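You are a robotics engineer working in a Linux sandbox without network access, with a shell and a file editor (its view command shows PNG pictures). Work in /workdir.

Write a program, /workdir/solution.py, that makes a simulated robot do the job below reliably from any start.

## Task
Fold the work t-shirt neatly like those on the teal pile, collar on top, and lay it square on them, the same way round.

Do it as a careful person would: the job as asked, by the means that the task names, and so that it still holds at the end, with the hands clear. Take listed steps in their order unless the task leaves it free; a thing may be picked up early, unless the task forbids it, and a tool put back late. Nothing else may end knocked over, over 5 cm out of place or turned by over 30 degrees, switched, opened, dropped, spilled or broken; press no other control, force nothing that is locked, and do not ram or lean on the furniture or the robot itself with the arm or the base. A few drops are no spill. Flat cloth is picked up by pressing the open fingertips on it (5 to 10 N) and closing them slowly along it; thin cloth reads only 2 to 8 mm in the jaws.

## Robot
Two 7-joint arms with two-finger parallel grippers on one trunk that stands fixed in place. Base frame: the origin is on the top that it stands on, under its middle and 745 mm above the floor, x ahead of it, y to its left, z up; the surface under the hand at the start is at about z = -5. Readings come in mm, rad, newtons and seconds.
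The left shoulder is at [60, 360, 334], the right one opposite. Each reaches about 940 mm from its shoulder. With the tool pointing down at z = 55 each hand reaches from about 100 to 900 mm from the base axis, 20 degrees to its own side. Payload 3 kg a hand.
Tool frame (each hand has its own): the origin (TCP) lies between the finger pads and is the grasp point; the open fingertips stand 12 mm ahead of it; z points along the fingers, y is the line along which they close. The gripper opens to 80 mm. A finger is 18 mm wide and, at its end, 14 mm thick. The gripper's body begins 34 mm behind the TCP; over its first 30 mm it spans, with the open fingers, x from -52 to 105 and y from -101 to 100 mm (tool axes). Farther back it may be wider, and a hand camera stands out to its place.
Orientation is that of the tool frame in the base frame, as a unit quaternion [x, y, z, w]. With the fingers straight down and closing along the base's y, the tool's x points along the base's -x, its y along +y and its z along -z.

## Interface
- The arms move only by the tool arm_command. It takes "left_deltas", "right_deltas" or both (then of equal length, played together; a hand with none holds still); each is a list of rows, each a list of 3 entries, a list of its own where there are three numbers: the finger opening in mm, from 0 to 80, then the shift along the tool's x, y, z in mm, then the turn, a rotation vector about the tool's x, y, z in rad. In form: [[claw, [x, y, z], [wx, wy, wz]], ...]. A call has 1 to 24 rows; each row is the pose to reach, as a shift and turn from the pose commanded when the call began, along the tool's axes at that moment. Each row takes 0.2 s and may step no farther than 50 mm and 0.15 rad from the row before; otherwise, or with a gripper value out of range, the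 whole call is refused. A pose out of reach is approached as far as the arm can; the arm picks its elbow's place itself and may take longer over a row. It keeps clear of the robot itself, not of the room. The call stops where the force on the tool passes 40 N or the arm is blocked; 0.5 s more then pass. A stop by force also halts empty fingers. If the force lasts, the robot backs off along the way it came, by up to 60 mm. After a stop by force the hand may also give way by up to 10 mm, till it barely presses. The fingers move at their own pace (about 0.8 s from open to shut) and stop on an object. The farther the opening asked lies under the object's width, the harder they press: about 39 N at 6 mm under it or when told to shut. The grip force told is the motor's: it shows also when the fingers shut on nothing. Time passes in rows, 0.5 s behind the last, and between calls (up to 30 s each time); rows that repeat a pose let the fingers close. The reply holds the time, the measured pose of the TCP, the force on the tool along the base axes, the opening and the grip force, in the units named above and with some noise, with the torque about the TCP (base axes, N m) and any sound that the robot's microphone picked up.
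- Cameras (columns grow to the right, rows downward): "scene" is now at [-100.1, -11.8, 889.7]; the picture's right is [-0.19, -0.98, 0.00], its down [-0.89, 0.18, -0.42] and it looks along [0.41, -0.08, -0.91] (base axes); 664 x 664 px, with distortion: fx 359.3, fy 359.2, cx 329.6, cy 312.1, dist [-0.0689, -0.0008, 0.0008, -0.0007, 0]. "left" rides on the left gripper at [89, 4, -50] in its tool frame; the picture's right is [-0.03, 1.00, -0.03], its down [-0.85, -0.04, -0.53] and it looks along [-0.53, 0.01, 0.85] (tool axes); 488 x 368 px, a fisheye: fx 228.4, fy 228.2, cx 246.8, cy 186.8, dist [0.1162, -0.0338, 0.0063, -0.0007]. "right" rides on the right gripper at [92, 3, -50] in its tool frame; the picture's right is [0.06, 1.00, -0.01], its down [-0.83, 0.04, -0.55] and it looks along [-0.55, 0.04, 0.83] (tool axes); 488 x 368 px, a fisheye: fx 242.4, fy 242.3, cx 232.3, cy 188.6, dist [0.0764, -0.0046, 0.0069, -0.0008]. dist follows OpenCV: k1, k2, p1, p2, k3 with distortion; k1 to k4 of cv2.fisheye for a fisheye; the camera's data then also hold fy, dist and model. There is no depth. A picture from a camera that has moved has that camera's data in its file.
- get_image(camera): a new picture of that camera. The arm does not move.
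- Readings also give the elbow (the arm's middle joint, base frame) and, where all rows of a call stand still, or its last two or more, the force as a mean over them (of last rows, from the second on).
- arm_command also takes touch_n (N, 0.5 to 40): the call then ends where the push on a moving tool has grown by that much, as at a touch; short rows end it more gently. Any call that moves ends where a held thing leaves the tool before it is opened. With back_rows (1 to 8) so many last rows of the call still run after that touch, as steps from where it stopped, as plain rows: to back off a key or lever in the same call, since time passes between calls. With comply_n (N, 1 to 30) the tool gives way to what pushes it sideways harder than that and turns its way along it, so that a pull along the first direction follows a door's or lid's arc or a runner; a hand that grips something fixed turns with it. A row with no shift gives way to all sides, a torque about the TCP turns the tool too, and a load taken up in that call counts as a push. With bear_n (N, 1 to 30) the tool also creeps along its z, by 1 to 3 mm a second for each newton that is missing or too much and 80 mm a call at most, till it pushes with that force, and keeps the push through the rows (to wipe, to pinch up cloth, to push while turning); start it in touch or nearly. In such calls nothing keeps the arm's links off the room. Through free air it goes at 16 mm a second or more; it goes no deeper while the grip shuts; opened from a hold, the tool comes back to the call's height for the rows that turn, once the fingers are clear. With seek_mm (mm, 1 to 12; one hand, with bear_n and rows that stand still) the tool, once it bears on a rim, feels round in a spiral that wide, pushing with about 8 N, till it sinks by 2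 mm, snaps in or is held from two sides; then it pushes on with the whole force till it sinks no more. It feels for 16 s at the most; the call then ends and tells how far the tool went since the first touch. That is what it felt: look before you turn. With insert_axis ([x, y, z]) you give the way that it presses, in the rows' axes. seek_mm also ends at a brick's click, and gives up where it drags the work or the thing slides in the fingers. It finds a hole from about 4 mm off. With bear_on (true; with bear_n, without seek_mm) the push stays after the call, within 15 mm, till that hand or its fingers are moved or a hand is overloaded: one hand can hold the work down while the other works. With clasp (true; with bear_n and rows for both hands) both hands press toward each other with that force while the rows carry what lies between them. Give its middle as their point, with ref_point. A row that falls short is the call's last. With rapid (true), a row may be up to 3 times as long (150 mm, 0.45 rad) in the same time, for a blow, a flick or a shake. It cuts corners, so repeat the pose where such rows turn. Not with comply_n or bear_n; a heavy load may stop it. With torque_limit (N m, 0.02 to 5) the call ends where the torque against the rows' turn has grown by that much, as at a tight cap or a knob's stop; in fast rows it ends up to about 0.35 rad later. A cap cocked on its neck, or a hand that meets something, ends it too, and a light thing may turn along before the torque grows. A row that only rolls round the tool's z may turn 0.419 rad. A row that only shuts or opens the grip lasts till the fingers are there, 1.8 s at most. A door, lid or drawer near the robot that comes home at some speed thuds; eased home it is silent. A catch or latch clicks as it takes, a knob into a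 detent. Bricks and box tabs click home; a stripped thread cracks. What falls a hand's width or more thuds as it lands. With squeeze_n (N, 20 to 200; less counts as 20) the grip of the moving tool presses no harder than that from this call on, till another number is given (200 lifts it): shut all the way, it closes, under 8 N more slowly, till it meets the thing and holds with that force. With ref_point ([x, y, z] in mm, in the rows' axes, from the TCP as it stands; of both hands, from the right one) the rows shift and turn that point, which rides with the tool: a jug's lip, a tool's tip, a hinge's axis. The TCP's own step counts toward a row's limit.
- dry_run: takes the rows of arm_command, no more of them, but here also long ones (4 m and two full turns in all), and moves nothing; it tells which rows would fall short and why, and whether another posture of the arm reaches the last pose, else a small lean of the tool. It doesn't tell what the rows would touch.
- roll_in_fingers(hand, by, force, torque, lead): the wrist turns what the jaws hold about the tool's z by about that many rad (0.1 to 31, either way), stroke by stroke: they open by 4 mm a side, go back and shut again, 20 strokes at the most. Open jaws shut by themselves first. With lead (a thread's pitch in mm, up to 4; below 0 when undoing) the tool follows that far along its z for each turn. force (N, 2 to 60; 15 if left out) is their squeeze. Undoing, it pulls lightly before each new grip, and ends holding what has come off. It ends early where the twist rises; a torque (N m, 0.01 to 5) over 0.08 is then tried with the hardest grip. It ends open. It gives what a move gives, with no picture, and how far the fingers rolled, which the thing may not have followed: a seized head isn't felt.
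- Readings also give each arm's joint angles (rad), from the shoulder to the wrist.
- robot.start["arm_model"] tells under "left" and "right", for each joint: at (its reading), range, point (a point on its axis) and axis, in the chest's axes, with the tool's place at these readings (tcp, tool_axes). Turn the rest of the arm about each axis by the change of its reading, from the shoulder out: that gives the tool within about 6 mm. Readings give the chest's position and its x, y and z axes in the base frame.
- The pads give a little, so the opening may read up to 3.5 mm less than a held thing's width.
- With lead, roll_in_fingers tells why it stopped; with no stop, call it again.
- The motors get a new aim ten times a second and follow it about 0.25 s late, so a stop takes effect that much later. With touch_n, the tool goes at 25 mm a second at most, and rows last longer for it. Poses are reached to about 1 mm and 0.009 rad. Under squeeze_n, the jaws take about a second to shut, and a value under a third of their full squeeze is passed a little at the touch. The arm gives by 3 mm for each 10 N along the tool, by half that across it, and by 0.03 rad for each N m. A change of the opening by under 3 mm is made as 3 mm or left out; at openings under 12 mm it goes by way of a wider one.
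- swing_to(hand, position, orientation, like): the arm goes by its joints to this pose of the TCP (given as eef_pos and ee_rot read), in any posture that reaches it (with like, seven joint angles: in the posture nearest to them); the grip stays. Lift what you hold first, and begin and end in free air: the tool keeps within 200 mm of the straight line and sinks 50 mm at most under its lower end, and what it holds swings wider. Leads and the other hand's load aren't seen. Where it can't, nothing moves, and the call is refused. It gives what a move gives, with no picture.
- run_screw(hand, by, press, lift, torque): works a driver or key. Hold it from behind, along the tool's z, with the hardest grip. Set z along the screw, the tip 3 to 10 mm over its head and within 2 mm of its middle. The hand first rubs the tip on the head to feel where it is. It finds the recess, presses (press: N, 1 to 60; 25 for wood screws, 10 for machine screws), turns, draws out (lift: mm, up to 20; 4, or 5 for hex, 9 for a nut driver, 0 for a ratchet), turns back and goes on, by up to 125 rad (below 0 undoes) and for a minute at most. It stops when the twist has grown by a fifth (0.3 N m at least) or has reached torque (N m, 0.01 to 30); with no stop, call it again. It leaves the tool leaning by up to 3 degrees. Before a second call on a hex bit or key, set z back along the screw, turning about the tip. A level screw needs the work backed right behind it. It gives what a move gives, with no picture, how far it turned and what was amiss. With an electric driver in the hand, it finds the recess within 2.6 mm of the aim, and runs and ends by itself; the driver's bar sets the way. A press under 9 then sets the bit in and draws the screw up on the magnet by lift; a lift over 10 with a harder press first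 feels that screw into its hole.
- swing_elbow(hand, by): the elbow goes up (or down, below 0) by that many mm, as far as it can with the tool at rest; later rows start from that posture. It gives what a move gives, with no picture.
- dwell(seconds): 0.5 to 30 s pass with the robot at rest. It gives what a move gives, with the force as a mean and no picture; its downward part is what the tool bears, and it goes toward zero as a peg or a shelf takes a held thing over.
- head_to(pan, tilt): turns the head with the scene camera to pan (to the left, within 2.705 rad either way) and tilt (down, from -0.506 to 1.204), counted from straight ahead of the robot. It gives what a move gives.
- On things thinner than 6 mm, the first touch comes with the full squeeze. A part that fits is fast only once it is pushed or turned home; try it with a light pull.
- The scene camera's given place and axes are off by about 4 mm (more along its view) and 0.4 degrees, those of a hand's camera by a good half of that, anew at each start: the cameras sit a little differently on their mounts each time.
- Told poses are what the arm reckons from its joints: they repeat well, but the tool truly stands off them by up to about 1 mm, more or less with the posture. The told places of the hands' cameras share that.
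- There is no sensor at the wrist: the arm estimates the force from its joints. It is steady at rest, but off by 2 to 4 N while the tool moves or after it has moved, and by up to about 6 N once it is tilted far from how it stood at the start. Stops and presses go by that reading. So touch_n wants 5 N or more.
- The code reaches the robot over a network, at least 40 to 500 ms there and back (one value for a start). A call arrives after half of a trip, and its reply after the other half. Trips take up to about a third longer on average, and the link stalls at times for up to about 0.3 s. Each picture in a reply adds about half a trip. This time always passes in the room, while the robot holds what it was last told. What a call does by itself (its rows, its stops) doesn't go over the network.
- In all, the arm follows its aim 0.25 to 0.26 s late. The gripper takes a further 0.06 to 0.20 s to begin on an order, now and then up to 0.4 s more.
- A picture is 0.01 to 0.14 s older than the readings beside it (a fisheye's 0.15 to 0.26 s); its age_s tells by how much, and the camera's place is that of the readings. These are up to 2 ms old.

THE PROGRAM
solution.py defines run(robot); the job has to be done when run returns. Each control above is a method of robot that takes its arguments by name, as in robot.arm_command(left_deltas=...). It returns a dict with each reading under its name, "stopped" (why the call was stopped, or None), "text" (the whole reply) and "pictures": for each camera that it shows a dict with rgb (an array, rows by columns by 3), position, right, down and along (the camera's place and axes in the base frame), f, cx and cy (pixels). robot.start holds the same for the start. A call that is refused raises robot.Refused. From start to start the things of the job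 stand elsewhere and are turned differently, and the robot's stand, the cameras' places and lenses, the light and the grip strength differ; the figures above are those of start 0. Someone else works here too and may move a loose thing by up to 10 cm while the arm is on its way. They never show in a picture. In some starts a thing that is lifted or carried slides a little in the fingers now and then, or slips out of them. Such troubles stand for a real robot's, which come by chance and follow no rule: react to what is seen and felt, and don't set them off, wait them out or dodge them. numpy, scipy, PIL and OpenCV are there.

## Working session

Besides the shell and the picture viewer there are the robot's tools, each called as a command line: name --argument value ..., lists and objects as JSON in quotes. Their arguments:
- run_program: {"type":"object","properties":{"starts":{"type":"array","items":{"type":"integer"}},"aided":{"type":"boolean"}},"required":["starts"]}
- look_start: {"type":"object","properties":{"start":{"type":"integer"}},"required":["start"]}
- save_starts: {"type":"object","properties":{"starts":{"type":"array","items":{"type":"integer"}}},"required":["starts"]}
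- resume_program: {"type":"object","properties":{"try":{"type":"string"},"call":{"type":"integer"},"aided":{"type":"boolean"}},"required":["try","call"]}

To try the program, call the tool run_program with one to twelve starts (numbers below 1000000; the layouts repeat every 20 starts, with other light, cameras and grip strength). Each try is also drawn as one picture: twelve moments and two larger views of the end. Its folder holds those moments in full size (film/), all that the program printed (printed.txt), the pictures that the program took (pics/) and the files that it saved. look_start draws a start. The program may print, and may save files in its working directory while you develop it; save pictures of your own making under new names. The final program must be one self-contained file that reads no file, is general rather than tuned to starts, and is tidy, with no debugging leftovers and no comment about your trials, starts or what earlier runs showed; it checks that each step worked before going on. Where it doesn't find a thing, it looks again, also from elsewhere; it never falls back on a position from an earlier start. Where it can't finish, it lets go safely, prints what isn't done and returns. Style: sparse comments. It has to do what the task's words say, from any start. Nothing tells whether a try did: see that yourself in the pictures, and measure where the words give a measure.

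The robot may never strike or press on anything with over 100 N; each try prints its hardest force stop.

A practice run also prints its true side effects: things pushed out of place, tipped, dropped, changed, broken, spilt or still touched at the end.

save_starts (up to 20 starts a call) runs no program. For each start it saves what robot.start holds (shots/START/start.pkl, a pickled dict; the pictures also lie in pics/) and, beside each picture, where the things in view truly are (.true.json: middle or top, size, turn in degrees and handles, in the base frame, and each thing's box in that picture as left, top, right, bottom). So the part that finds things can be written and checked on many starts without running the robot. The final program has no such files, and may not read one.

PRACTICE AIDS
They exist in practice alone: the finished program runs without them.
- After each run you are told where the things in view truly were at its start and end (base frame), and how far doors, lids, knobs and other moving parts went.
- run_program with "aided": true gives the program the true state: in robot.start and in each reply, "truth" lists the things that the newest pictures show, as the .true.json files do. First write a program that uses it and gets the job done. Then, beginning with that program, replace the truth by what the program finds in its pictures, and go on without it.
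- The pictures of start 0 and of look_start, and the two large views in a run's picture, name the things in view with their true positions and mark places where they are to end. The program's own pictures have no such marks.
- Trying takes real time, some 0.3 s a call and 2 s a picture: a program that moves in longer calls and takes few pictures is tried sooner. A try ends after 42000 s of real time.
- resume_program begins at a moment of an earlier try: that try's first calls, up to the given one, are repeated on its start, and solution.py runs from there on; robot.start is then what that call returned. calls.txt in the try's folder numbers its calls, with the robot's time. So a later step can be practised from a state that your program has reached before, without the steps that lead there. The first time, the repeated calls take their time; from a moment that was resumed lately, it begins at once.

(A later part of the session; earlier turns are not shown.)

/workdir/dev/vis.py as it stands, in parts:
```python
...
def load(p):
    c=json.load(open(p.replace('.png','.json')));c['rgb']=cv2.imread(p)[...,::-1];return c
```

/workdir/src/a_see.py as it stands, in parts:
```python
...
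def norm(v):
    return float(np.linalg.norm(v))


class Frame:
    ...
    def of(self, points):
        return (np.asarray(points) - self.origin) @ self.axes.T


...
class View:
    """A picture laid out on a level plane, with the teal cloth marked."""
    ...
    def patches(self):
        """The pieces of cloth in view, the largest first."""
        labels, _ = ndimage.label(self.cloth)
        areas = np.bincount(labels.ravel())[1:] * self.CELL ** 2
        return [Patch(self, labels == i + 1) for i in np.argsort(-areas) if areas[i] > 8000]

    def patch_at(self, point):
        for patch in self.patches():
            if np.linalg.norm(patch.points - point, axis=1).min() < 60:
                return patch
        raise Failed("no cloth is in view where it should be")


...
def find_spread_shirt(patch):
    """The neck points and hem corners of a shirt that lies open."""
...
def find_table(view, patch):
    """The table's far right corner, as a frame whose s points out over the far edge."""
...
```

```bash
cd /workdir && cat dev/lib0.py && cat dev/e4.py && cat dev/sheet.py dev/tv.py dev/vis.py
```

```text
import time, json
import numpy as np, cv2
from scipy.spatial.transform import Rotation as Rot, Slerp
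HANDS=('left','right')
DOWN=Rot.from_quat([0,1,0,0])
def ori(yaw=0.,lean=0.,lean_dir=0.):
    """fingers down, turned by yaw (deg); fingertips lean toward lean_dir by lean"""
    a=np.radians(lean_dir)
    return Rot.from_rotvec(np.radians(lean)*np.array([np.sin(a),-np.cos(a),0]))*Rot.from_euler('z',yaw,degrees=True)*DOWN
class Bot:
    def __init__(s,robot):
        s.r=robot;s.last=robot.start;s.p={};s.R={};s.g={}
        for h in HANDS:
            s.sync(h);s.g[h]=80. if s.last[h+'_opening']>70 else (0. if s.last[h+'_gripper_force']>5 else s.last[h+'_opening'])
    def sync(s,h):
        s.p[h]=np.array(s.last[h+'_eef_pos'],float);s.R[h]=Rot.from_quat(s.last[h+'_ee_rot'])
    def show(s,tag=''):
        l=s.last
        print(tag,'t',l['time_s'],'stop',(l['stopped'] or '')[:75],*[f"| {h[0]} {l[h+'_eef_pos']} F{l[h+'_force']} o{l[h+'_opening']} g{l[h+'_gripper_force']}" for h in HANDS])
    def rows(s,h,poses):
        Ri=s.R[h].inv()
        return [[float(g),[float(v) for v in Ri.apply(p-s.p[h])],[float(v) for v in (Ri*R).as_rotvec()]] for p,R,g in poses]
    def play(s,tracks,**kw):
        n=len(next(iter(tracks.values())));short=False
        for i in range(0,n,24):
            s.last=s.r.arm_command(**{h+'_deltas':s.rows(h,t[i:i+24]) for h,t in tracks.items()},**kw)
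            for h,t in tracks.items():
                s.p[h],s.R[h],s.g[h]=t[i:i+24][-1]
                off=np.linalg.norm(s.p[h]-s.last[h+'_eef_pos'])>8 and 'bear_n' not in kw and not s.last['stopped']
                if off: short=True;print('SHORT',h,s.p[h],s.last[h+'_eef_pos'],s.last[h+'_joint angles'])
                if s.last['stopped'] or 'bear_n' in kw or off: s.sync(h)
            s.notes()
            if s.last['stopped'] or short: return False
        return True
    def move(s,step=40.,turn=.13,**kw):
        """hand=[(p,R,g),...] waypoints, None keeps"""
        ways={h:kw.pop(h) for h in HANDS if h in kw}
        ways={h:(w if isinstance(w,list) else [w]) for h,w in ways.items()}
        cur={h:(s.p[h],s.R[h],s.g[h]) for h in ways};tr={h:[] for h in ways}
        for k in range(len(next(iter(ways.values())))):
            nx={}
            for h in ways:
                w=tuple(ways[h][k])+(None,None)
                nx[h]=(cur[h][0] if w[0] is None else np.array(w[0],float),cur[h][1] if w[1] is None else w[1],cur[h][2] if w[2] is None else w[2])
            n=int(np.ceil(max([1]+[max(np.linalg.norm(nx[h][0]-cur[h][0])/step,(cur[h][1].inv()*nx[h][1]).magnitude()/turn) for h in ways])))
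            for h in ways:
                rv=(cur[h][1].inv()*nx[h][1]).as_rotvec()
                for i in range(1,n+1):
                    f=i/n;tr[h].append((cur[h][0]+f*(nx[h][0]-cur[h][0]),cur[h][1]*Rot.from_rotvec(f*rv),cur[h][2]+f*(nx[h][2]-cur[h][2])))
            cur=nx
        return s.play(tr,**kw)
    def grip(s,n=5,hold=2,**kw):
        gs={h:kw.pop(h) for h in HANDS if h in kw}
        return s.play({h:[(s.p[h],s.R[h],s.g[h]+(g-s.g[h])*min(1,(i+1)/n)) for i in range(n+hold)] for h,g in gs.items()},**kw)
    def pic(s,c='scene'):
        r=s.r.get_image(camera=c)
        for t in r.get('truth',[]) or []:
            if t['name']=='work t-shirt' and c=='scene': print('   TRUTH',t['top_z'],np.array(t['own_corners'],int).tolist(),t['neck'])
        return r['pictures'][c]
    def notes(s):
        for l in s.last['text'].split('\n'):
            if not l.startswith(('time_s','left_','right_','left joints','right joints','chest','head pan','stop')): print('   NOTE',l)
def pair(c,ang,L,z,lean=0):
    u=np.array([np.cos(np.radians(ang)),np.sin(np.radians(ang)),0]);c=np.array([c[0],c[1],z])
    return (c-u*L/2,ori(ang,lean,ang-90)),(c+u*L/2,ori(180+ang,lean,ang-90))
def go(b,ws,**k):
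    ps=[pair(*w) for w in ws];return b.move(left=[p[0] for p in ps],right=[p[1] for p in ps],**k)
Z=np.array([0,0,1.])
def project(cam,P):
    d=np.asarray(P,float)-np.array(cam['position'])
    x=d@np.array(cam['right']);y=d@np.array(cam['down']);z=d@np.array(cam['along'])
    k=cam['dist']
    if cam['model']=='fisheye':
        r=np.hypot(x,y)+1e-9;t=np.arctan2(r,z)
        td=t*(1+k[0]*t**2+k[1]*t**4+k[2]*t**6+k[3]*t**8)
        u=x/r*td;v=y/r*td
        bad=t>1.4
    else:
        a=x/z;b=y/z;r2=a*a+b*b
        s=1+k[0]*r2+k[1]*r2**2+k[4]*r2**3
        u=a*s+2*k[2]*a*b+k[3]*(r2+2*a*a);v=b*s+k[2]*(r2+2*b*b)+2*k[3]*a*b
        bad=(z<=0)|(r2>3)
    U=cam['cx']+cam['f']*u;V=cam['cy']+cam['fy']*v
    return np.where(bad,-1e4,U),np.where(bad,-1e4,V)
def top(cam,z=-5,xr=(-250,1000),yr=(-700,900),res=2.0,grid=True):
    xs=np.arange(xr[1],xr[0],-res);ys=np.arange(yr[1],yr[0],-res)
    X,Y=np.meshgrid(xs,ys,indexing='ij')
    U,V=project(cam,np.stack([X,Y,np.full_like(X,z)],-1))
    im=cv2.remap(np.ascontiguousarray(cam['rgb'][...,::-1]),U.astype(np.float32),V.astype(np.float32),cv2.INTER_CUBIC)
    if grid:
        o=im.copy()
        for x in range(-200,1100,100):
            r=int((xr[1]-x)/res);cv2.line(o,(0,r),(im.shape[1],r),(0,0,255),1);cv2.putText(im,str(x),(2,r-2),0,.4,(0,0,255));cv2.putText(o,str(x),(2,r-2),0,.4,(0,0,255))
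        for y in range(-700,1000,100):
            c=int((yr[1]-y)/res);cv2.line(o,(c,0),(c,im.shape[0]),(0,0,255),1);cv2.putText(im,str(y),(c+2,12),0,.4,(0,0,255));cv2.putText(o,str(y),(c+2,12),0,.4,(0,0,255))
        im=cv2.addWeighted(im,.8,o,.2,0)
    return im
from scipy import ndimage as ndi
SH={'left':np.array([60,360,334.]),'right':np.array([60,-360,334.])}
def span(h,p,R):
    z=R.apply([0,0,1]);v=np.array(p)-207*z-SH[h];al=v@z
    return np.hypot(al,np.linalg.norm(v-al*z)-88)
def fit(h,p,yaw,lim=708):
    d=np.degrees(np.arctan2(*(np.array(p)-SH[h])[1::-1]))
    for l in np.arange(0,62,1.):
        if span(h,p,ori(yaw,l,d))<lim-(60-l)*.6: return ori(yaw,l,d)
    return None
def blob(cam,z,at):
    im=top(cam,z=z,grid=False).astype(np.float32)
    b,g,r=cv2.split(cv2.GaussianBlur(im,(0,0),1))
    m=ndi.binary_fill_holes((np.minimum(g,b*1.2)-r)/(g+r+10)>.14)
    lab,n=ndi.label(m);k=lab[int((1000-at[0])/2),int((900-at[1])/2)]
    rr,cc=np.nonzero(lab==k);return np.c_[1000-2*rr,900-2*cc].astype(float)
def run(robot):
    b=Bot(robot);t0=time.time();zt=-3;xf=285;y=-60
    go(b,[((xf+230,y),-90,660,zt+510),((xf+50,y),-90,660,zt+380),((xf,y),-90,660,zt+335),((xf,y),-90,660,zt+300),((xf+60,y),-90,655,zt+250),((xf+200,y),-90,650,zt+95,10),((xf+270,y),-90,640,zt+24,20)],step=25)
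    b.grip(n=1,hold=0,left=25,right=25)
    go(b,[((xf+270,y),-90,660,zt+80,10),((xf+250,y),-90,760,zt+200,0)],step=45);c=b.pic()
    P=blob(c,zt+6,(430,-60));yt=P[:,1].max()-360;row=P[abs(P[:,1]-yt)<20,0];xn,xr=np.percentile(row,[.5,99.5]);print(yt,xn,xr)
    L=np.array([xr-20,yt,zt]);R=np.array([xn+20,yt,zt]);w=L[0]-R[0]
    b.move(left=[(L+80*Z,ori(-179.9),40),(L+32*Z,)],right=[((430,-200,150),ori(45),40),(R+32*Z,ori(0))],step=48,turn=.148);b.show()
    b.move(left=(L+5*Z,),right=(R+5*Z,),step=3,touch_n=6);b.show('touch')
    b.move(left=(L+12.5*Z,),right=(R+12.5*Z,),step=3);b.show('press')
    b.grip(n=2,hold=0,left=20,right=20);b.show('half')
    b.grip(n=2,hold=1,left=0,right=0);b.show('shut')
    b.pic('left');b.pic('right')
    b.move(left=(L+440*Z,),right=(R+440*Z,),step=30);b.show('up');b.pic('left');b.pic('right')
    a=-5;u=np.array([np.cos(np.radians(a)),np.sin(np.radians(a)),0]);v=np.cross(Z,u);C=np.array([459,531,36.])
    def at(s,h):
        l=C+s*u+h*Z+w/2*v;r=l-w*v
        return (l,ori(-90+a)),(r,fit('right',r,90+a))
    m=np.array([430,100,440.]);q=np.array([.7071,.7071,0])*w/2
    ws=[((m+q,ori(-135)),(m-q,ori(45))),(((430,300+w/2,440),ori(-90)),((430,300-w/2,440),ori(90))),at(-100,400),at(-186,385)]
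    b.move(left=[x[0] for x in ws],right=[x[1] for x in ws],step=35);b.show('over');b.pic();b.pic('left');b.pic('right')
    ws=[at(-186,355)]+[at(s,180-s) for s in range(-160,161,20)]
    ws=[x for x in ws if x[1][1] is not None];print(len(ws))
    b.move(left=[x[0] for x in ws],right=[x[1] for x in ws],step=35);b.show('laid');b.pic();b.pic('left');b.pic('right')
    b.grip(n=1,hold=0,right=30)
    b.move(left=at(165,28)[0],step=20);b.pic('right')
    b.grip(n=1,hold=0,left=25)
    b.move(left=[at(165,100)[0],at(100,300)[0]],right=[(b.p['right']+[-20,-30,60],),((450,100,300),ori(90))],step=45);b.pic();b.pic('left');print(time.time()-t0)
"""sheet.py run [cols] [first] [last]: the program's pictures in one sheet"""
import sys,glob,os,cv2,numpy as np
d=sys.argv[1];d=sorted(glob.glob('runs/*'))[int(d)] if d.startswith('-') else glob.glob(f'runs/{d}*')[0]
cols=int(sys.argv[2]) if len(sys.argv)>2 else 3
f=[x for x in sorted(glob.glob(d+'/pics/*.png')) if not os.path.basename(x).startswith('000')]
if len(sys.argv)>3: f=f[int(sys.argv[3]):int(sys.argv[4]) if len(sys.argv)>4 else None]
ims=[]
for x in f:
    im=cv2.imread(x)
    if 'scene' in x: im=im[82:582]
    im=cv2.resize(im,(488,368),interpolation=cv2.INTER_CUBIC);cv2.putText(im,os.path.basename(x),(3,14),0,.5,(0,0,255));ims.append(im)
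while len(ims)%cols: ims.append(ims[0]*0)
cv2.imwrite('pics/t.png',np.vstack([np.hstack(ims[i:i+cols]) for i in range(0,len(ims),cols)]))
"""tv.py z x0 x1 y0 y1 res cols files..."""
import sys;sys.path.insert(0,'dev')
from vis import *
z,x0,x1,y0,y1,res=map(float,sys.argv[1:7]);cols=int(sys.argv[7])
ims=[]
for f in sys.argv[8:]:
    im=top(load(f),z,(x0,x1),(y0,y1),res);cv2.putText(im,f.replace('runs/','').replace('pics/',''),(30,im.shape[0]-6),0,.45,(0,0,0));ims.append(im)
while len(ims)%cols: ims.append(ims[0]*0)
cv2.imwrite('pics/t.png',np.vstack([np.hstack(ims[i:i+cols]) for i in range(0,len(ims),cols)]))
import numpy as np, cv2, json, pickle
def project(cam,P):
    d=np.asarray(P,float)-np.array(cam['position'])
    x=d@np.array(cam['right']);y=d@np.array(cam['down']);z=d@np.array(cam['along'])
    k=cam['dist']
    if cam['model']=='fisheye':
        r=np.hypot(x,y)+1e-9;t=np.arctan2(r,z)
        td=t*(1+k[0]*t**2+k[1]*t**4+k[2]*t**6+k[3]*t**8)
        u=x/r*td;v=y/r*td
        bad=t>1.4
    else:
        a=x/z;b=y/z;r2=a*a+b*b
        s=1+k[0]*r2+k[1]*r2**2+k[4]*r2**3
        u=a*s+2*k[2]*a*b+k[3]*(r2+2*a*a);v=b*s+k[2]*(r2+2*b*b)+2*k[3]*a*b
        bad=(z<=0)|(r2>3)
    U=cam['cx']+cam['f']*u;V=cam['cy']+cam['fy']*v
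    return np.where(bad,-1e4,U),np.where(bad,-1e4,V)
def top(cam,z=-5,xr=(-250,1000),yr=(-700,900),res=2.0,grid=True):
    xs=np.arange(xr[1],xr[0],-res);ys=np.arange(yr[1],yr[0],-res)
    X,Y=np.meshgrid(xs,ys,indexing='ij')
    U,V=project(cam,np.stack([X,Y,np.full_like(X,z)],-1))
    im=cv2.remap(np.ascontiguousarray(cam['rgb'][...,::-1]),U.astype(np.float32),V.astype(np.float32),cv2.INTER_CUBIC)
    if grid:
        o=im.copy()
        for x in range(-200,1100,100):
            r=int((xr[1]-x)/res);cv2.line(o,(0,r),(im.shape[1],r),(0,0,255),1);cv2.putText(im,str(x),(2,r-2),0,.4,(0,0,255));cv2.putText(o,str(x),(2,r-2),0,.4,(0,0,255))
        for y in range(-700,1000,100):
            c=int((yr[1]-y)/res);cv2.line(o,(c,0),(c,im.shape[0]),(0,0,255),1);cv2.putText(im,str(y),(c+2,12),0,.4,(0,0,255));cv2.putText(o,str(y),(c+2,12),0,.4,(0,0,255))
        im=cv2.addWeighted(im,.8,o,.2,0)
    return im
def load(p):
    c=json.load(open(p.replace('.png','.json')));c['rgb']=cv2.imread(p)[...,::-1];return c
```

View /workdir/start0/pics/000_scene.png

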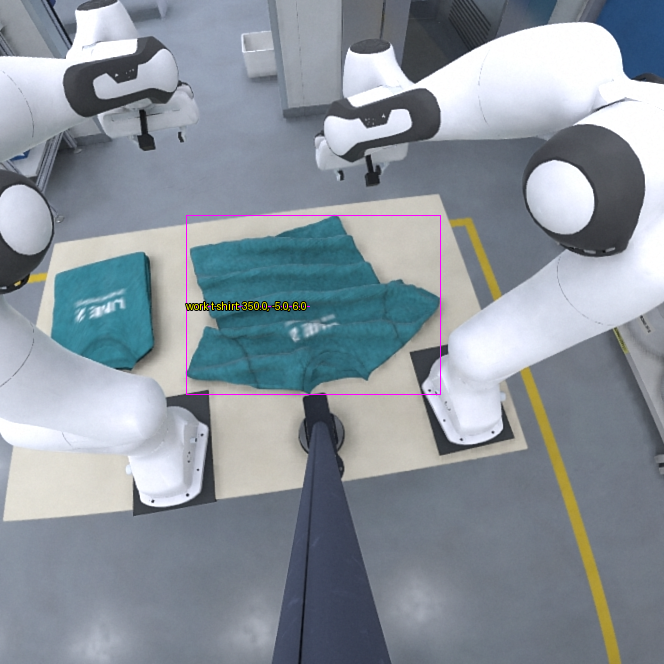

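```bash
cd /workdir && cat dev/e2.py dev/e3.py dev/t1.py dev/chain.py; cat shots/0/pics/000_scene.true.json | head -80; ls runs/006_start11 runs/006_start11/*
```

```text
def run(robot):
    b=Bot(robot);t0=time.time();print('wall',t0)
    T=[t for t in robot.start['truth'] if 'neck' in t][0]
    N=np.array(T['neck']);H=np.array(T['own_corners']);d=H[1]-H[0]
    a=np.arctan2(d[1],d[0])-np.arctan2(461,37);Q=Rot.from_euler('z',a);zt=N[2]-2;a=np.degrees(a)
    at=lambda x,y:Q.apply([x-177,y+48,0])+[N[0],N[1],zt]
    A=at(212,90);C=at(672,135);Z=np.array([0,0,1.])
    op=40 if N[0]==177 else 30
    lean=float(np.clip((np.linalg.norm(C[:2]-[60,-360])-760)/2.5,0,30))
    RL=ori(a,15,180+a);RR=ori(179+a,lean,a)
    b.move(left=[((350,100,220),ori(a),op),(A+70*Z+[30,0,0],RL),(A+40*Z,)],right=[((600,-120,250),ori(90),op),(C+70*Z,RR),(C+40*Z,)],step=48,turn=.148);b.show()
    print(b.last['left_joint angles'],b.last['right_joint angles'])
    b.move(left=(A+22*Z,),right=(C+22*Z,),step=10);b.show()
    b.grip(n=1,hold=3,left=op,right=op,bear_n=7);b.show('press')
    b.pic('left');b.pic('right')
    b.grip(n=5,hold=1,left=0,right=0,bear_n=7);b.show('pinch')
    b.pic('left');b.pic('right')
    def pair(c,ang,L,z):
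        u=np.array([np.cos(np.radians(ang)),np.sin(np.radians(ang)),0]);c=np.array([c[0],c[1],zt+z])
        return (c-u*L/2,ori(ang)),(c+u*L/2,ori(180+ang))
    def go(ws,**k):
        ps=[pair(*w) for w in ws];return b.move(left=[p[0] for p in ps],right=[p[1] for p in ps],**k)
    m=(A+C)/2
    go([((m[0]+60,m[1]-30),0,490,130)],step=25);b.show();b.pic('left');b.pic('right')
    go([((450,0),-35,540,400),((440,-60),-90,570,560)],step=35);b.show();b.pic()
    f0=np.array(b.last['left_force'])[1]-b.last['right_force'][1]
    for L in range(585,700,15):
        go([((440,-60),-90,L,560)],step=8);b.show(L)
        if f0-(b.last['left_force'][1]-b.last['right_force'][1])>9: break
    b.pic();b.pic('left');b.pic('right');print(time.time()-t0)
def run(robot):
    b=Bot(robot);t0=time.time();zt=-3;xf=290;y=-60
    go(b,[((xf+230,y),-90,665,zt+510),((xf+50,y),-90,660,zt+380),((xf,y),-90,660,zt+335),((xf,y),-90,660,zt+290)],step=20);b.show();b.pic();b.pic('left');b.pic('right')
    go(b,[((xf+60,y),-90,655,zt+195),((xf+200,y),-90,650,zt+85,10)],step=20);b.pic();b.pic('left');b.pic('right')
    go(b,[((xf+280,y),-90,645,zt+22,20)],step=20);b.show();b.pic();b.pic('left');b.pic('right')
    b.grip(n=1,hold=0,left=30,right=30)
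    go(b,[((xf+290,y),-90,660,zt+80,10),((xf+250,y),-90,760,zt+300,0)],step=40);b.show();b.pic();b.pic('left');b.pic('right');print(time.time()-t0)
import sys,pickle,json,time;sys.path.insert(0,'src')
from a_see import *
ims=[]
for i in range(20):
    cam=pickle.load(open(f'shots/{i}/start.pkl','rb'))['pictures']['scene']
    T=json.load(open(f'shots/{i}/pics/000_scene.true.json'))['things'][0]
    t0=time.time();v=View(cam,0);p=v.patch_at((400,0));sp=find_spread_shirt(p);tb=find_table(v,p)
    A=sp.frame.at(45,-140)
    print(i,'neck',(sp.frame.at(22,0)-T['neck'][:2]).round(),'hem',(sp.hem_right-T['own_corners'][0][:2]).round(),(sp.hem_left-T['own_corners'][1][:2]).round(),'nw',round(norm(sp.neck_left-sp.neck_right)),'hw',round(norm(sp.hem_left-sp.hem_right)),'ang',round(sp.frame.angle),'A',A.round(),round(norm(A-[60,-360])),'table',tb.origin.round(),round(tb.angle,1),round(time.time()-t0,1))
    im=np.ascontiguousarray(v.rgb[...,::-1].astype(np.uint8))
    px=lambda q:(int((950-q[1])/2),int((1000-q[0])/2))
    for q in sp[1:]: cv2.circle(im,px(q),6,(0,0,255),2)
    cv2.line(im,px(tb.origin),px(tb.at(0,1250)),(0,0,255),2);cv2.line(im,px(tb.origin),px(tb.at(-800,0)),(0,0,255),2)
    ims.append(cv2.resize(im[60:500],None,fx=.42,fy=.42,interpolation=cv2.INTER_AREA))
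cv2.imwrite('pics/t.png',np.vstack([np.hstack(ims[i:i+4]) for i in range(0,20,4)]))
import numpy as np, itertools
def sim(rows,L=285,n=12,mu=.6,drag=.002,tau=.07,kb=.02,T=None):
    # rows: (B,R,2) hand positions each 0.2 s
    B,R,_=rows.shape;dt=.002;l=L/n
    x=np.repeat(rows[:,:1],n+1,1).astype(float);x[:,:,1]-=np.arange(n+1)*l;v=np.zeros_like(x)
    h1=rows[:,0].copy();h2=h1.copy();out=[]
    for k in range(int(((R-1)*.2+.6)/dt)):
        u=min(k*dt/.2,R-1-1e-9);i=int(u);aim=rows[:,i]+(u-i)*(rows[:,i+1]-rows[:,i])
        h1+=(aim-h1)*dt/tau;h2+=(h1-h2)*dt/tau
        v[...,1]-=9810*dt;v*=1-dt*(.5+drag*np.linalg.norm(v,axis=-1,keepdims=True))
        c=(x[:,:-2]-2*x[:,1:-1]+x[:,2:])*9810*22**3/l**4*dt
        v[:,:-2]-=c;v[:,2:]-=c;v[:,1:-1]+=2*c
        p=x+v*dt;p[:,0]=h2;pen=np.zeros((B,n+1))
        for it in range(6):
            for o in (0,1):
                d=p[:,o+1::2]-p[:,o:-1:2];e=np.linalg.norm(d,axis=-1,keepdims=True);d*=(e-l)/e/2
                p[:,o+1::2]-=d;p[:,o:-1:2]+=d;p[:,0]=h2
            q=np.maximum(-p[...,1],0);p[...,1]+=q;pen+=q
        dx=p[...,0]-x[...,0];p[...,0]-=np.sign(dx)*np.minimum(abs(dx),mu*pen*(p[...,1]<.01))
        v=(p-x)/dt;x=p
    return x
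if __name__=='__main__':
    C=list(itertools.product((40,60,80,100),(60,80,100,120),(0,-20),(-40,-20,0,20,40),(-30,-60,-90,-120),(-40,0)))
    rows=np.array([np.cumsum([[0,305],[a,0],[b,bz],[c,cz],[d,170-305-bz-cz]],0) for a,b,bz,c,cz,d in C],float)
    res=[]
    for kw in (dict(),dict(tau=.11),dict(drag=.006),dict(L=300),dict(L=270),dict(mu=.4)):
        x=sim(rows,**kw);res.append(x[:,-1,0]-rows[:,:,0].max(1)-3*(x[...,0].max(1)-x[:,-1,0]))
    res=np.array(res).T;st=rows[:,:,0].max(1)
    for lim in (100,140,180,220):
        idx=[i for i in np.argsort(-res.min(1)) if st[i]<=lim][:3]
        for i in idx: print(lim,C[i],st[i],res[i].round())
{"time_s": 0.0, "things": [{"name": "work t-shirt", "centre": [350.0, -5.0, 6.0], "corners": [[202.0, 312.0, 8.0], [269.0, -375.0, 2.0], [630.0, -169.0, -3.0], [593.0, 292.0, 9.0]], "top_z": 41.0, "own_corners": [[630.0, -169.0, -3.0], [593.0, 292.0, 9.0], [189.0, 290.0, 9.0], [269.0, -375.0, 2.0]], "lies_open": 0.72, "neck": [124.0, -59.0, -3.0], "box": [186, 215, 440, 394]}]}runs/006_start11/calls.txt
runs/006_start11/film.png
runs/006_start11/printed.txt
runs/006_start11/solution.py

runs/006_start11:
calls.txt
film
film.png
pics
printed.txt
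solution.py

runs/006_start11/film:
00_0s.png
01_6s.png
02_14s.png
03_25s.png
04_30s.png
05_39s.png
06_45s.png
07_46s.png
08_50s.png
09_56s.png
10_56s.png
11_58s.png

runs/006_start11/pics:
028_scene.json
028_scene.png
029_left.json
029_left.png
030_right.json
030_right.png
033_scene.json
033_scene.png
034_left.json
034_left.png
035_right.json
035_right.png
037_scene.json
037_scene.png
038_left.json
038_left.png
039_right.json
039_right.png
043_scene.json
043_scene.png
044_left.json
044_left.png
045_right.json
045_right.png
```

```bash
cd /workdir && cut -c1-260 runs/007_start11/printed.txt | head -20; echo; cut -c1-260 runs/005_start11/printed.txt | head -24; echo; cut -c1-260 runs/004_start3/printed.txt | head -20; cut -c1-100 runs/007_start11/calls.txt | head -50
```

```text
   TRUTH 25.0 [[351, -370, -1], [508, -368, -1], [416, 136, 2], [487, 126, -2]] [419.0, 274.0, -1.0]
-64.0 284.0 574.0
 t 51.2 stop  | l [558.0, -59.0, 27.9] F[-0.6, 0.1, 0.5] o38.4 g0.1 | r [303.2, -68.4, 27.5] F[1.2, -0.6, 1.3] o40.2 g0.0
touch t 53.6 stop stopped in row 7 (left hand): the force on the tool changed by as much as w | l [558.1, -59.1, 14.8] F[0.4, -0.4, 4.1] o38.4 g0.1 | r [304.0, -67.7, 14.4] F[-0.4, 1.2, 1.6] o40.2 g0.1
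press t 55.1 stop  | l [555.7, -63.4, 13.8] F[0.2, 2.7, 8.3] o38.4 g0.1 | r [304.3, -65.0, 13.3] F[1.1, -3.7, 12.9] o40.2 g0.0
half t 57.6 stop  | l [555.1, -64.4, 14.0] F[1.8, 0.2, 9.9] o19.8 g3.6 | r [304.8, -63.8, 13.5] F[-0.1, -1.1, 12.1] o19.2 g2.6
shut t 60.0 stop  | l [555.0, -64.1, 13.9] F[0.1, 0.4, 11.7] o3.6 g36.9 | r [304.6, -63.5, 13.5] F[0.7, 0.4, 11.4] o6.0 g23.1
up t 65.2 stop  | l [552.8, -61.9, 436.6] F[-0.2, -0.1, -1.2] o3.6 g37.2 | r [304.7, -66.3, 436.8] F[0.8, -0.3, -0.8] o6.0 g22.3
over t 75.3 stop  | l [285.9, 672.8, 418.0] F[0.3, -0.6, -1.1] o3.4 g36.8 | r [262.4, 421.4, 422.0] F[0.6, -0.2, -0.3] o5.2 g37.5
   TRUTH 433.0 [[238, 411, 118], [324, 701, 99], [266, 626, 132], [280, 515, 158]] [228.0, 538.0, 76.0]
15
laid t 82.2 stop  | l [570.4, 647.7, 113.7] F[-0.6, 0.6, 1.4] o3.4 g36.9 | r [547.0, 397.7, 116.5] F[-2.6, 3.5, -1.0] o5.0 g37.0
   TRUTH 135.0 [[309, 398, 31], [397, 692, 4], [346, 627, 42], [377, 512, 53]] [258.0, 534.0, 6.0]
   TRUTH 84.0 [[309, 397, 32], [403, 695, 1], [357, 635, 42], [380, 515, 53]] [278.0, 566.0, 37.0]
576.2797818183899

wall 1799117232.1802986
 t 5.5 stop None | l [148.8, 119.5, 37.2] F[0.1, -0.6, -0.1] o30.0 g0.1 | r [605.5, 191.6, 36.7] F[0.5, 0.7, 0.2] o30.0 g0.1
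[0.703, 0.143, 0.571, 2.969, 1.019, 0.209, 0.318] [0.555, 1.14, 0.393, 1.119, -0.548, 0.901, -2.129]
 t 7.0 stop None | l [149.1, 119.5, 19.3] F[2.7, -0.4, 1.0] o30.0 g0.1 | r [606.2, 191.2, 19.4] F[0.4, 0.7, 2.7] o30.0 g0.0
press t 8.8 stop None | l [147.9, 119.9, 15.1] F[0.1, -0.4, 0.6] o30.0 g0.2 | r [606.3, 191.8, 15.2] F[0.3, -0.2, 3.8] o30.0 g0.0
pinch t 13.6 stop None | l [147.3, 119.6, 13.6] F[0.8, -1.0, 5.5] o2.8 g36.9 | r [607.5, 192.0, 14.3] F[1.4, -0.8, 6.3] o2.6 g37.0
SHORT left [192.16389021 125.71749808 127.        ] [165.7, 121.9, 59.3] [0.777, 0.01, 0.497, 3.033, 0.808, 0.199, 0.508]
SHORT right [682.16389021 125.71749808 127.        ] [649.1, 153.8, 74.6] [0.478, 1.131, 0.426, 1.03, -0.483, 1.038, -2.241]
   NOTE left hand out of reach, approached as far as the arm can: row 4 (row 4: joint 4 at its end (1 is at the shoulder); short by 19.0 mm and 0.035 rad)
 t 16.8 stop None | l [165.7, 121.9, 59.3] F[1.5, 0.6, -0.9] o2.6 g37.1 | r [649.1, 153.8, 74.6] F[1.7, 0.1, 0.1] o2.6 g36.9
 t 25.1 stop None | l [441.2, 224.7, 556.2] F[-1.4, -2.8, -1.9] o2.4 g37.5 | r [439.6, -348.0, 554.9] F[0.3, 2.6, -1.7] o2.2 g37.5
   TRUTH {'name': 'work t-shirt', 'centre': [439.0, -31.0, 345.0], 'corners': [[434.0, 272.0, 327.0], [435.0, -374.0, 310.0], [472.0, -380.0, 486.0], [449.0, 267.0, 482.0]], 'top_z': 556.0, 'own_corners': [[452.0, -382.0, 166.0], [472.0, -380.0, 486.0], [483.0
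585 t 26.9 stop None | l [440.6, 232.0, 556.0] F[-1.2, -1.4, 0.3] o2.4 g37.0 | r [439.8, -355.4, 554.6] F[0.6, 1.7, -1.6] o2.2 g37.6
600 t 28.1 stop None | l [440.8, 239.8, 556.7] F[0.8, -1.7, 0.6] o2.4 g36.9 | r [439.7, -362.0, 554.2] F[0.1, 1.7, -0.2] o2.2 g37.2
615 t 29.2 stop None | l [440.9, 247.5, 555.8] F[-2.4, -3.3, -1.0] o2.4 g36.5 | r [439.5, -369.8, 554.6] F[0.1, 0.8, -0.7] o2.2 g37.1
630 t 30.3 stop None | l [440.9, 254.7, 556.6] F[0.4, -1.7, 0.7] o2.4 g37.4 | r [439.5, -377.5, 555.0] F[0.2, 3.2, 0.5] o2.2 g37.3
645 t 31.4 stop None | l [440.6, 261.7, 556.0] F[0.2, -4.0, -1.4] o2.4 g36.6 | r [439.9, -384.2, 554.4] F[0.5, 2.9, -1.4] o2.2 g37.4
660 t 32.6 stop None | l [440.6, 269.2, 556.6] F[1.0, -5.6, 0.2] o2.4 g36.9 | r [439.8, -390.4, 554.2] F[1.2, 4.3, -1.1] o2.2 g37.4
675 t 33.7 stop None | l [440.2, 275.2, 556.3] F[0.6, -7.0, 0.1] o2.4 g37.2 | r [440.2, -397.4, 554.4] F[1.6, 8.3, 0.0] o2.2 g37.4
   TRUTH {'name': 'work t-shirt', 'centre': [439.0, -31.0, 380.0], 'corners': [[437.0, 302.0, 474.0], [441.0, -420.0, 537.0], [441.0, -420.0, 537.0], [437.0, 302.0, 474.0]], 'top_z': 561.0, 'own_corners': [[432.0, -363.0, 173.0], [462.0, -396.0, 467.0], [479.0
275.522353887558

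SHORT left [240. 105.  60.] [269.7, 118.8, 79.4] [0.398, 0.002, 0.452, 2.967, -0.023, 0.169, 0.874]
SHORT right [ 215. -195.   60.] [250.4, -197.8, 81.2] [-0.344, -0.956, 1.649, 3.033, 1.574, 0.951, -0.208]
   NOTE right hand out of reach, approached as far as the arm can: row 9 (row 9: joint 4 at its end (1 is at the shoulder); short by 3.0 mm and 0.0 rad)
 t 3.8 stop None | l [269.7, 118.8, 79.4] F[2.0, -0.5, 0.3] o44.0 g0.0 | r [250.4, -197.8, 81.2] F[0.3, -0.4, -0.3] o43.7 g0.1
2.0765461921691895
   NOTE stopped in row 18 (left hand): the force on the tool changed by as much as was asked; the commanded pose now lies on the row's line, as far along as the tool got
touch t 8.0 stop stopped in row 18 (left hand): the force on the tool changed by as much as was asked; the commanded pose now lies on the row's line, as far along as the tool got | l [246.8, 108.6, 9.8] F[0.5, -0.3, 1.3] o39.8 g0.1 | r [250.7, -197.5, 81.6] F[
17.229472398757935
   NOTE stopped in row 18 (right hand): the force on the tool changed by as much as was asked; the commanded pose now lies on the row's line, as far along as the tool got
touch t 12.3 stop stopped in row 18 (right hand): the force on the tool changed by as much as was asked; the commanded pose now lies on the row's line, as far along as the tool got | l [246.8, 108.6, 10.1] F[0.7, -0.1, 1.0] o39.8 g0.1 | r [222.1, -195.8, 8.9] 
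48.43158006668091
pinch t 16.8 stop None | l [247.1, 108.1, 9.6] F[1.6, -1.8, 6.4] o3.4 g29.4 | r [222.5, -195.9, 8.6] F[-0.1, 0.6, 6.4] o3.6 g28.9
90.7491717338562
 t 20.0 stop None | l [299.9, 105.1, 147.9] F[0.1, -1.3, -1.4] o3.4 g29.5 | r [315.7, -194.5, 147.8] F[-1.6, -1.3, -1.9] o3.6 g28.9
125.07354927062988
   TRUTH {'name': 'work t-shirt', 'centre': [423.0, -32.0, 34.0], 'corners': [[240.0, 179.0, -4.0], [257.0, -290.0, -3.0], [659.0, -236.0, -4.0], [696.0, 224.0, 7.0]], 'top_z': 150.0, 'own_corners': [[659.0, -236.0, -4.0], [696.0, 224.0, 7.0], [247.0, 155.0, 2
 t 26.4 stop None | l [500.9, 148.2, 777.4] F[0.7, -2.4, -3.0] o3.4 g29.2 | r [503.3, -151.3, 776.5] F[-2.0, -1.6, -3.5] o3.6 g28.8
184.09477162361145
   TRUTH {'name': 'work t-shirt', 'centre': [532.0, 4.0, 560.0], 'corners': [[503.0, 198.0, 624.0], [482.0, -197.0, 584.0], [581.0, -171.0, 275.0], [577.0, 197.0, 378.0]], 'top_z': 789.0, 'own_corners': [[590.0, -158.0, 210.0], [577.0, 174.0, 230.0], [503.0, 1
1 5.5 s arm_command
2 7.0 s arm_command
3 8.8 s arm_command
4 9.2 s get_image
5 9.8 s get_image
6 13.6 s arm_command
7 14.1 s get_image
8 14.7 s get_image
9 16.8 s arm_command
10 17.2 s get_image
11 17.8 s get_image
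12 25.1 s arm_command
13 25.6 s get_image
14 26.9 s arm_command
15 28.1 s arm_command
16 29.2 s arm_command
17 30.3 s arm_command
18 31.4 s arm_command
19 32.6 s arm_command
20 33.7 s arm_command
21 39.4 s arm_command
22 42.6 s arm_command
23 44.1 s arm_command
24 46.1 s arm_command
25 46.5 s get_image
26 51.2 s arm_command
27 53.6 s arm_command
28 55.1 s arm_command
29 57.6 s arm_command
30 60.0 s arm_command
31 60.4 s get_image
32 61.1 s get_image
33 65.2 s arm_command
34 65.6 s get_image
35 66.3 s get_image
36 73.0 s arm_command
37 75.3 s arm_command
38 75.7 s get_image
39 76.4 s get_image
40 77.0 s get_image
41 82.2 s arm_command
42 82.6 s get_image
43 83.3 s get_image
44 83.9 s get_image
45 85.5 s arm_command
46 87.5 s arm_command
47 87.9 s get_image
48 89.6 s arm_command
49 92.5 s arm_command
50 93.0 s get_image
```

```bash
cd /workdir && python dev/sheet.py 006 3
```

```text
(no output)
```

View /workdir/pics/t.png

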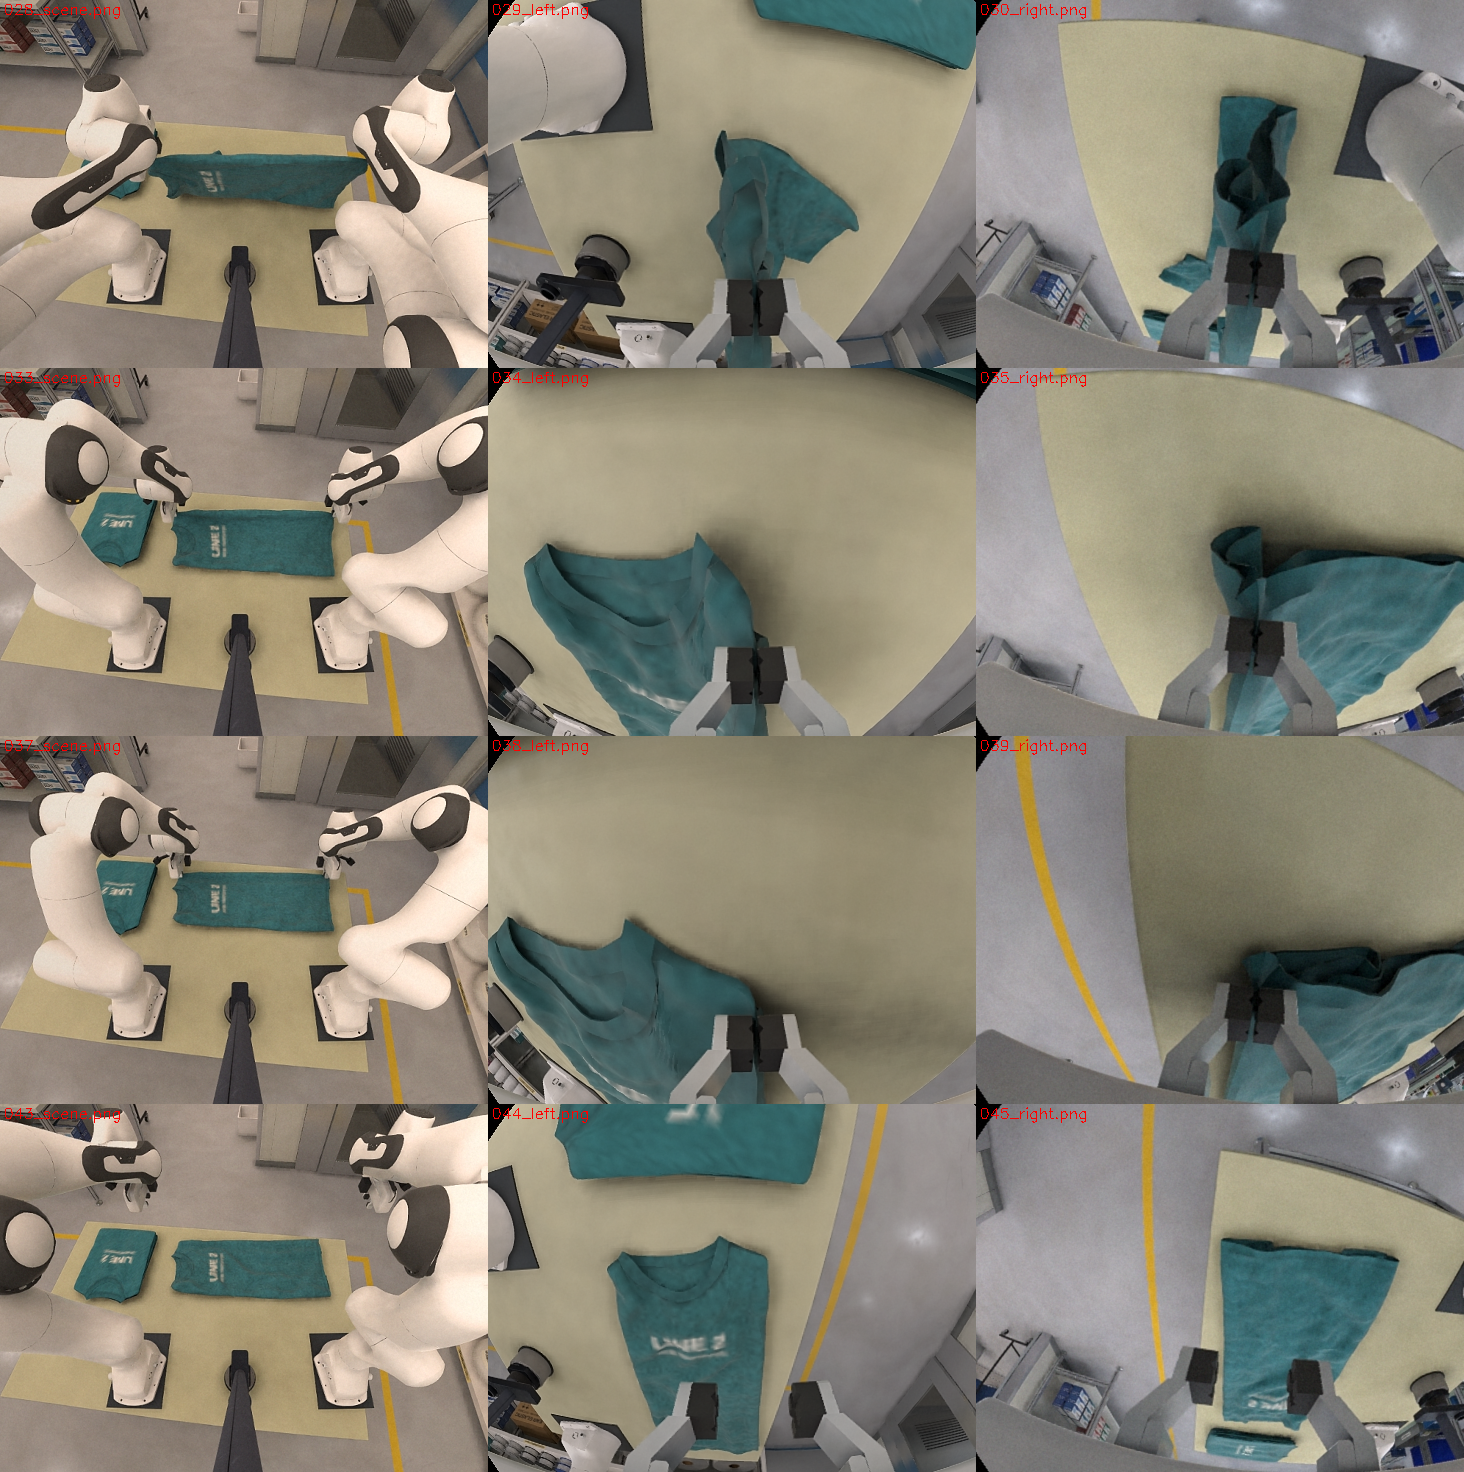

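```bash
cd /workdir && cat > dev/t2.py <<'E'
import sys,pickle,json,glob;sys.path.insert(0,'src')
from a_see import *
out={}
for i in range(20):
    st=pickle.load(open(f'shots/{i}/start.pkl','rb'));cam=st['pictures']['scene']
    v=View(cam,0);p=v.patch_at((400,0));sp=find_spread_shirt(p);tb=find_table(v,p)
    pile=[t for f in glob.glob(f'shots/{i}/pics/*.true.json') for t in json.load(open(f))['things'] if 'size' in t and 280<min(t['size'][:2])<300]
    v2=View(cam,35);ps=[q for q in v2.patches() if norm(q.middle-p.middle)>300]
    s='-'
    if pile:
        t=max(pile,key=lambda t:t['centre'][2]);s=f"{t['name']} {tb.of(t['centre'][:2]).round()} {t['size']} {t.get('yaw')-90-tb.angle:.0f}"
    print(i,'tb',tb.origin.round(),round(tb.angle),'Rbase',tb.of([60,-360]).round(),'mast',tb.of([0,0]).round(),'pile',s,[(round(q.area/1000),tb.of(q.points)[:,1].min().round()) for q in ps])
    out[i]=(sp,tb)
E
python dev/t2.py
```

```text
0 tb [ 657. -523.] -2 Rbase [-604.  138.] mast [-679.  495.] pile - [(81, np.float64(879.0))]
1 tb [ 690. -508.] -3 Rbase [-636.  117.] mast [-714.  473.] pile folded work t-shirt [-337. 1009.] [286.0, 372.0, 20.0] 9 [(89, np.float64(858.0))]
2 tb [ 571. -569.] -11 Rbase [-542.  105.] mast [-671.  446.] pile folded work t-shirt [-297. 1014.] [286.0, 372.0, 20.0] -7 [(93, np.float64(852.0))]
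3 tb [ 652. -543.] -6 Rbase [-607.  121.] mast [-704.  473.] pile folded work t-shirt [-219. 1008.] [286.0, 372.0, 20.0] 1 [(94, np.float64(863.0))]
4 tb [ 611. -564.] -9 Rbase [-577.  111.] mast [-695.  456.] pile - [(94, np.float64(875.0))]
5 tb [ 657. -537.] -9 Rbase [-617.   81.] mast [-733.  427.] pile folded work t-shirt [-299. 1013.] [286.0, 372.0, 20.0] 9 [(95, np.float64(849.0))]
6 tb [ 632. -564.] -11 Rbase [-599.   96.] mast [-724.  439.] pile folded work t-shirt [-277. 1016.] [286.0, 372.0, 20.0] -6 [(94, np.float64(847.0))]
7 tb [ 752. -497.] 5 Rbase [-676.  202.] mast [-701.  567.] pile - [(87, np.float64(884.0))]
8 tb [ 630. -536.] -7 Rbase [-587.  104.] mast [-692.  454.] pile folded work t-shirt [-206. 1014.] [286.0, 372.0, 20.0] 2 [(92, np.float64(864.0))]
9 tb [ 727. -451.] 3 Rbase [-661.  131.] mast [-699.  494.] pile folded work t-shirt [-282. 1005.] [286.0, 372.0, 20.0] -5 [(84, np.float64(843.0))]
10 tb [ 753. -512.] 6 Rbase [-672.  227.] mast [-692.  591.] pile folded work t-shirt [-245. 1012.] [286.0, 372.0, 20.0] 8 [(89, np.float64(855.0))]
11 tb [ 602. -486.] -6 Rbase [-552.   73.] mast [-646.  425.] pile folded work t-shirt [-241.  999.] [286.0, 372.0, 20.0] 1 [(95, np.float64(856.0))]
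12 tb [ 653. -520.] -6 Rbase [-607.   96.] mast [-705.  448.] pile folded work t-shirt [-240. 1034.] [286.0, 372.0, 20.0] -5 [(97, np.float64(880.0))]
13 tb [ 694. -470.] 3 Rbase [-628.  139.] mast [-672.  501.] pile folded work t-shirt [-277. 1021.] [286.0, 372.0, 20.0] -1 [(82, np.float64(879.0))]
14 tb [ 752. -414.] 7 Rbase [-681.  136.] mast [-698.  500.] pile - [(79, np.float64(890.0))]
15 tb [ 822. -387.] 14 Rbase [-733.  209.] mast [-705.  573.] pile - [(69, np.float64(870.0))]
16 tb [ 668. -521.] -4 Rbase [-618.  116.] mast [-705.  470.] pile - [(83, np.float64(893.0))]
17 tb [ 787. -433.] 10 Rbase [-704.  195.] mast [-702.  560.] pile - [(77, np.float64(854.0))]
18 tb [ 766. -446.] 7 Rbase [-688.  177.] mast [-701.  542.] pile - [(65, np.float64(870.0))]
19 tb [ 749. -379.] 6 Rbase [-683.   91.] mast [-705.  456.] pile folded work t-shirt [-237. 1011.] [286.0, 372.0, 20.0] 7 [(85, np.float64(864.0))]
```

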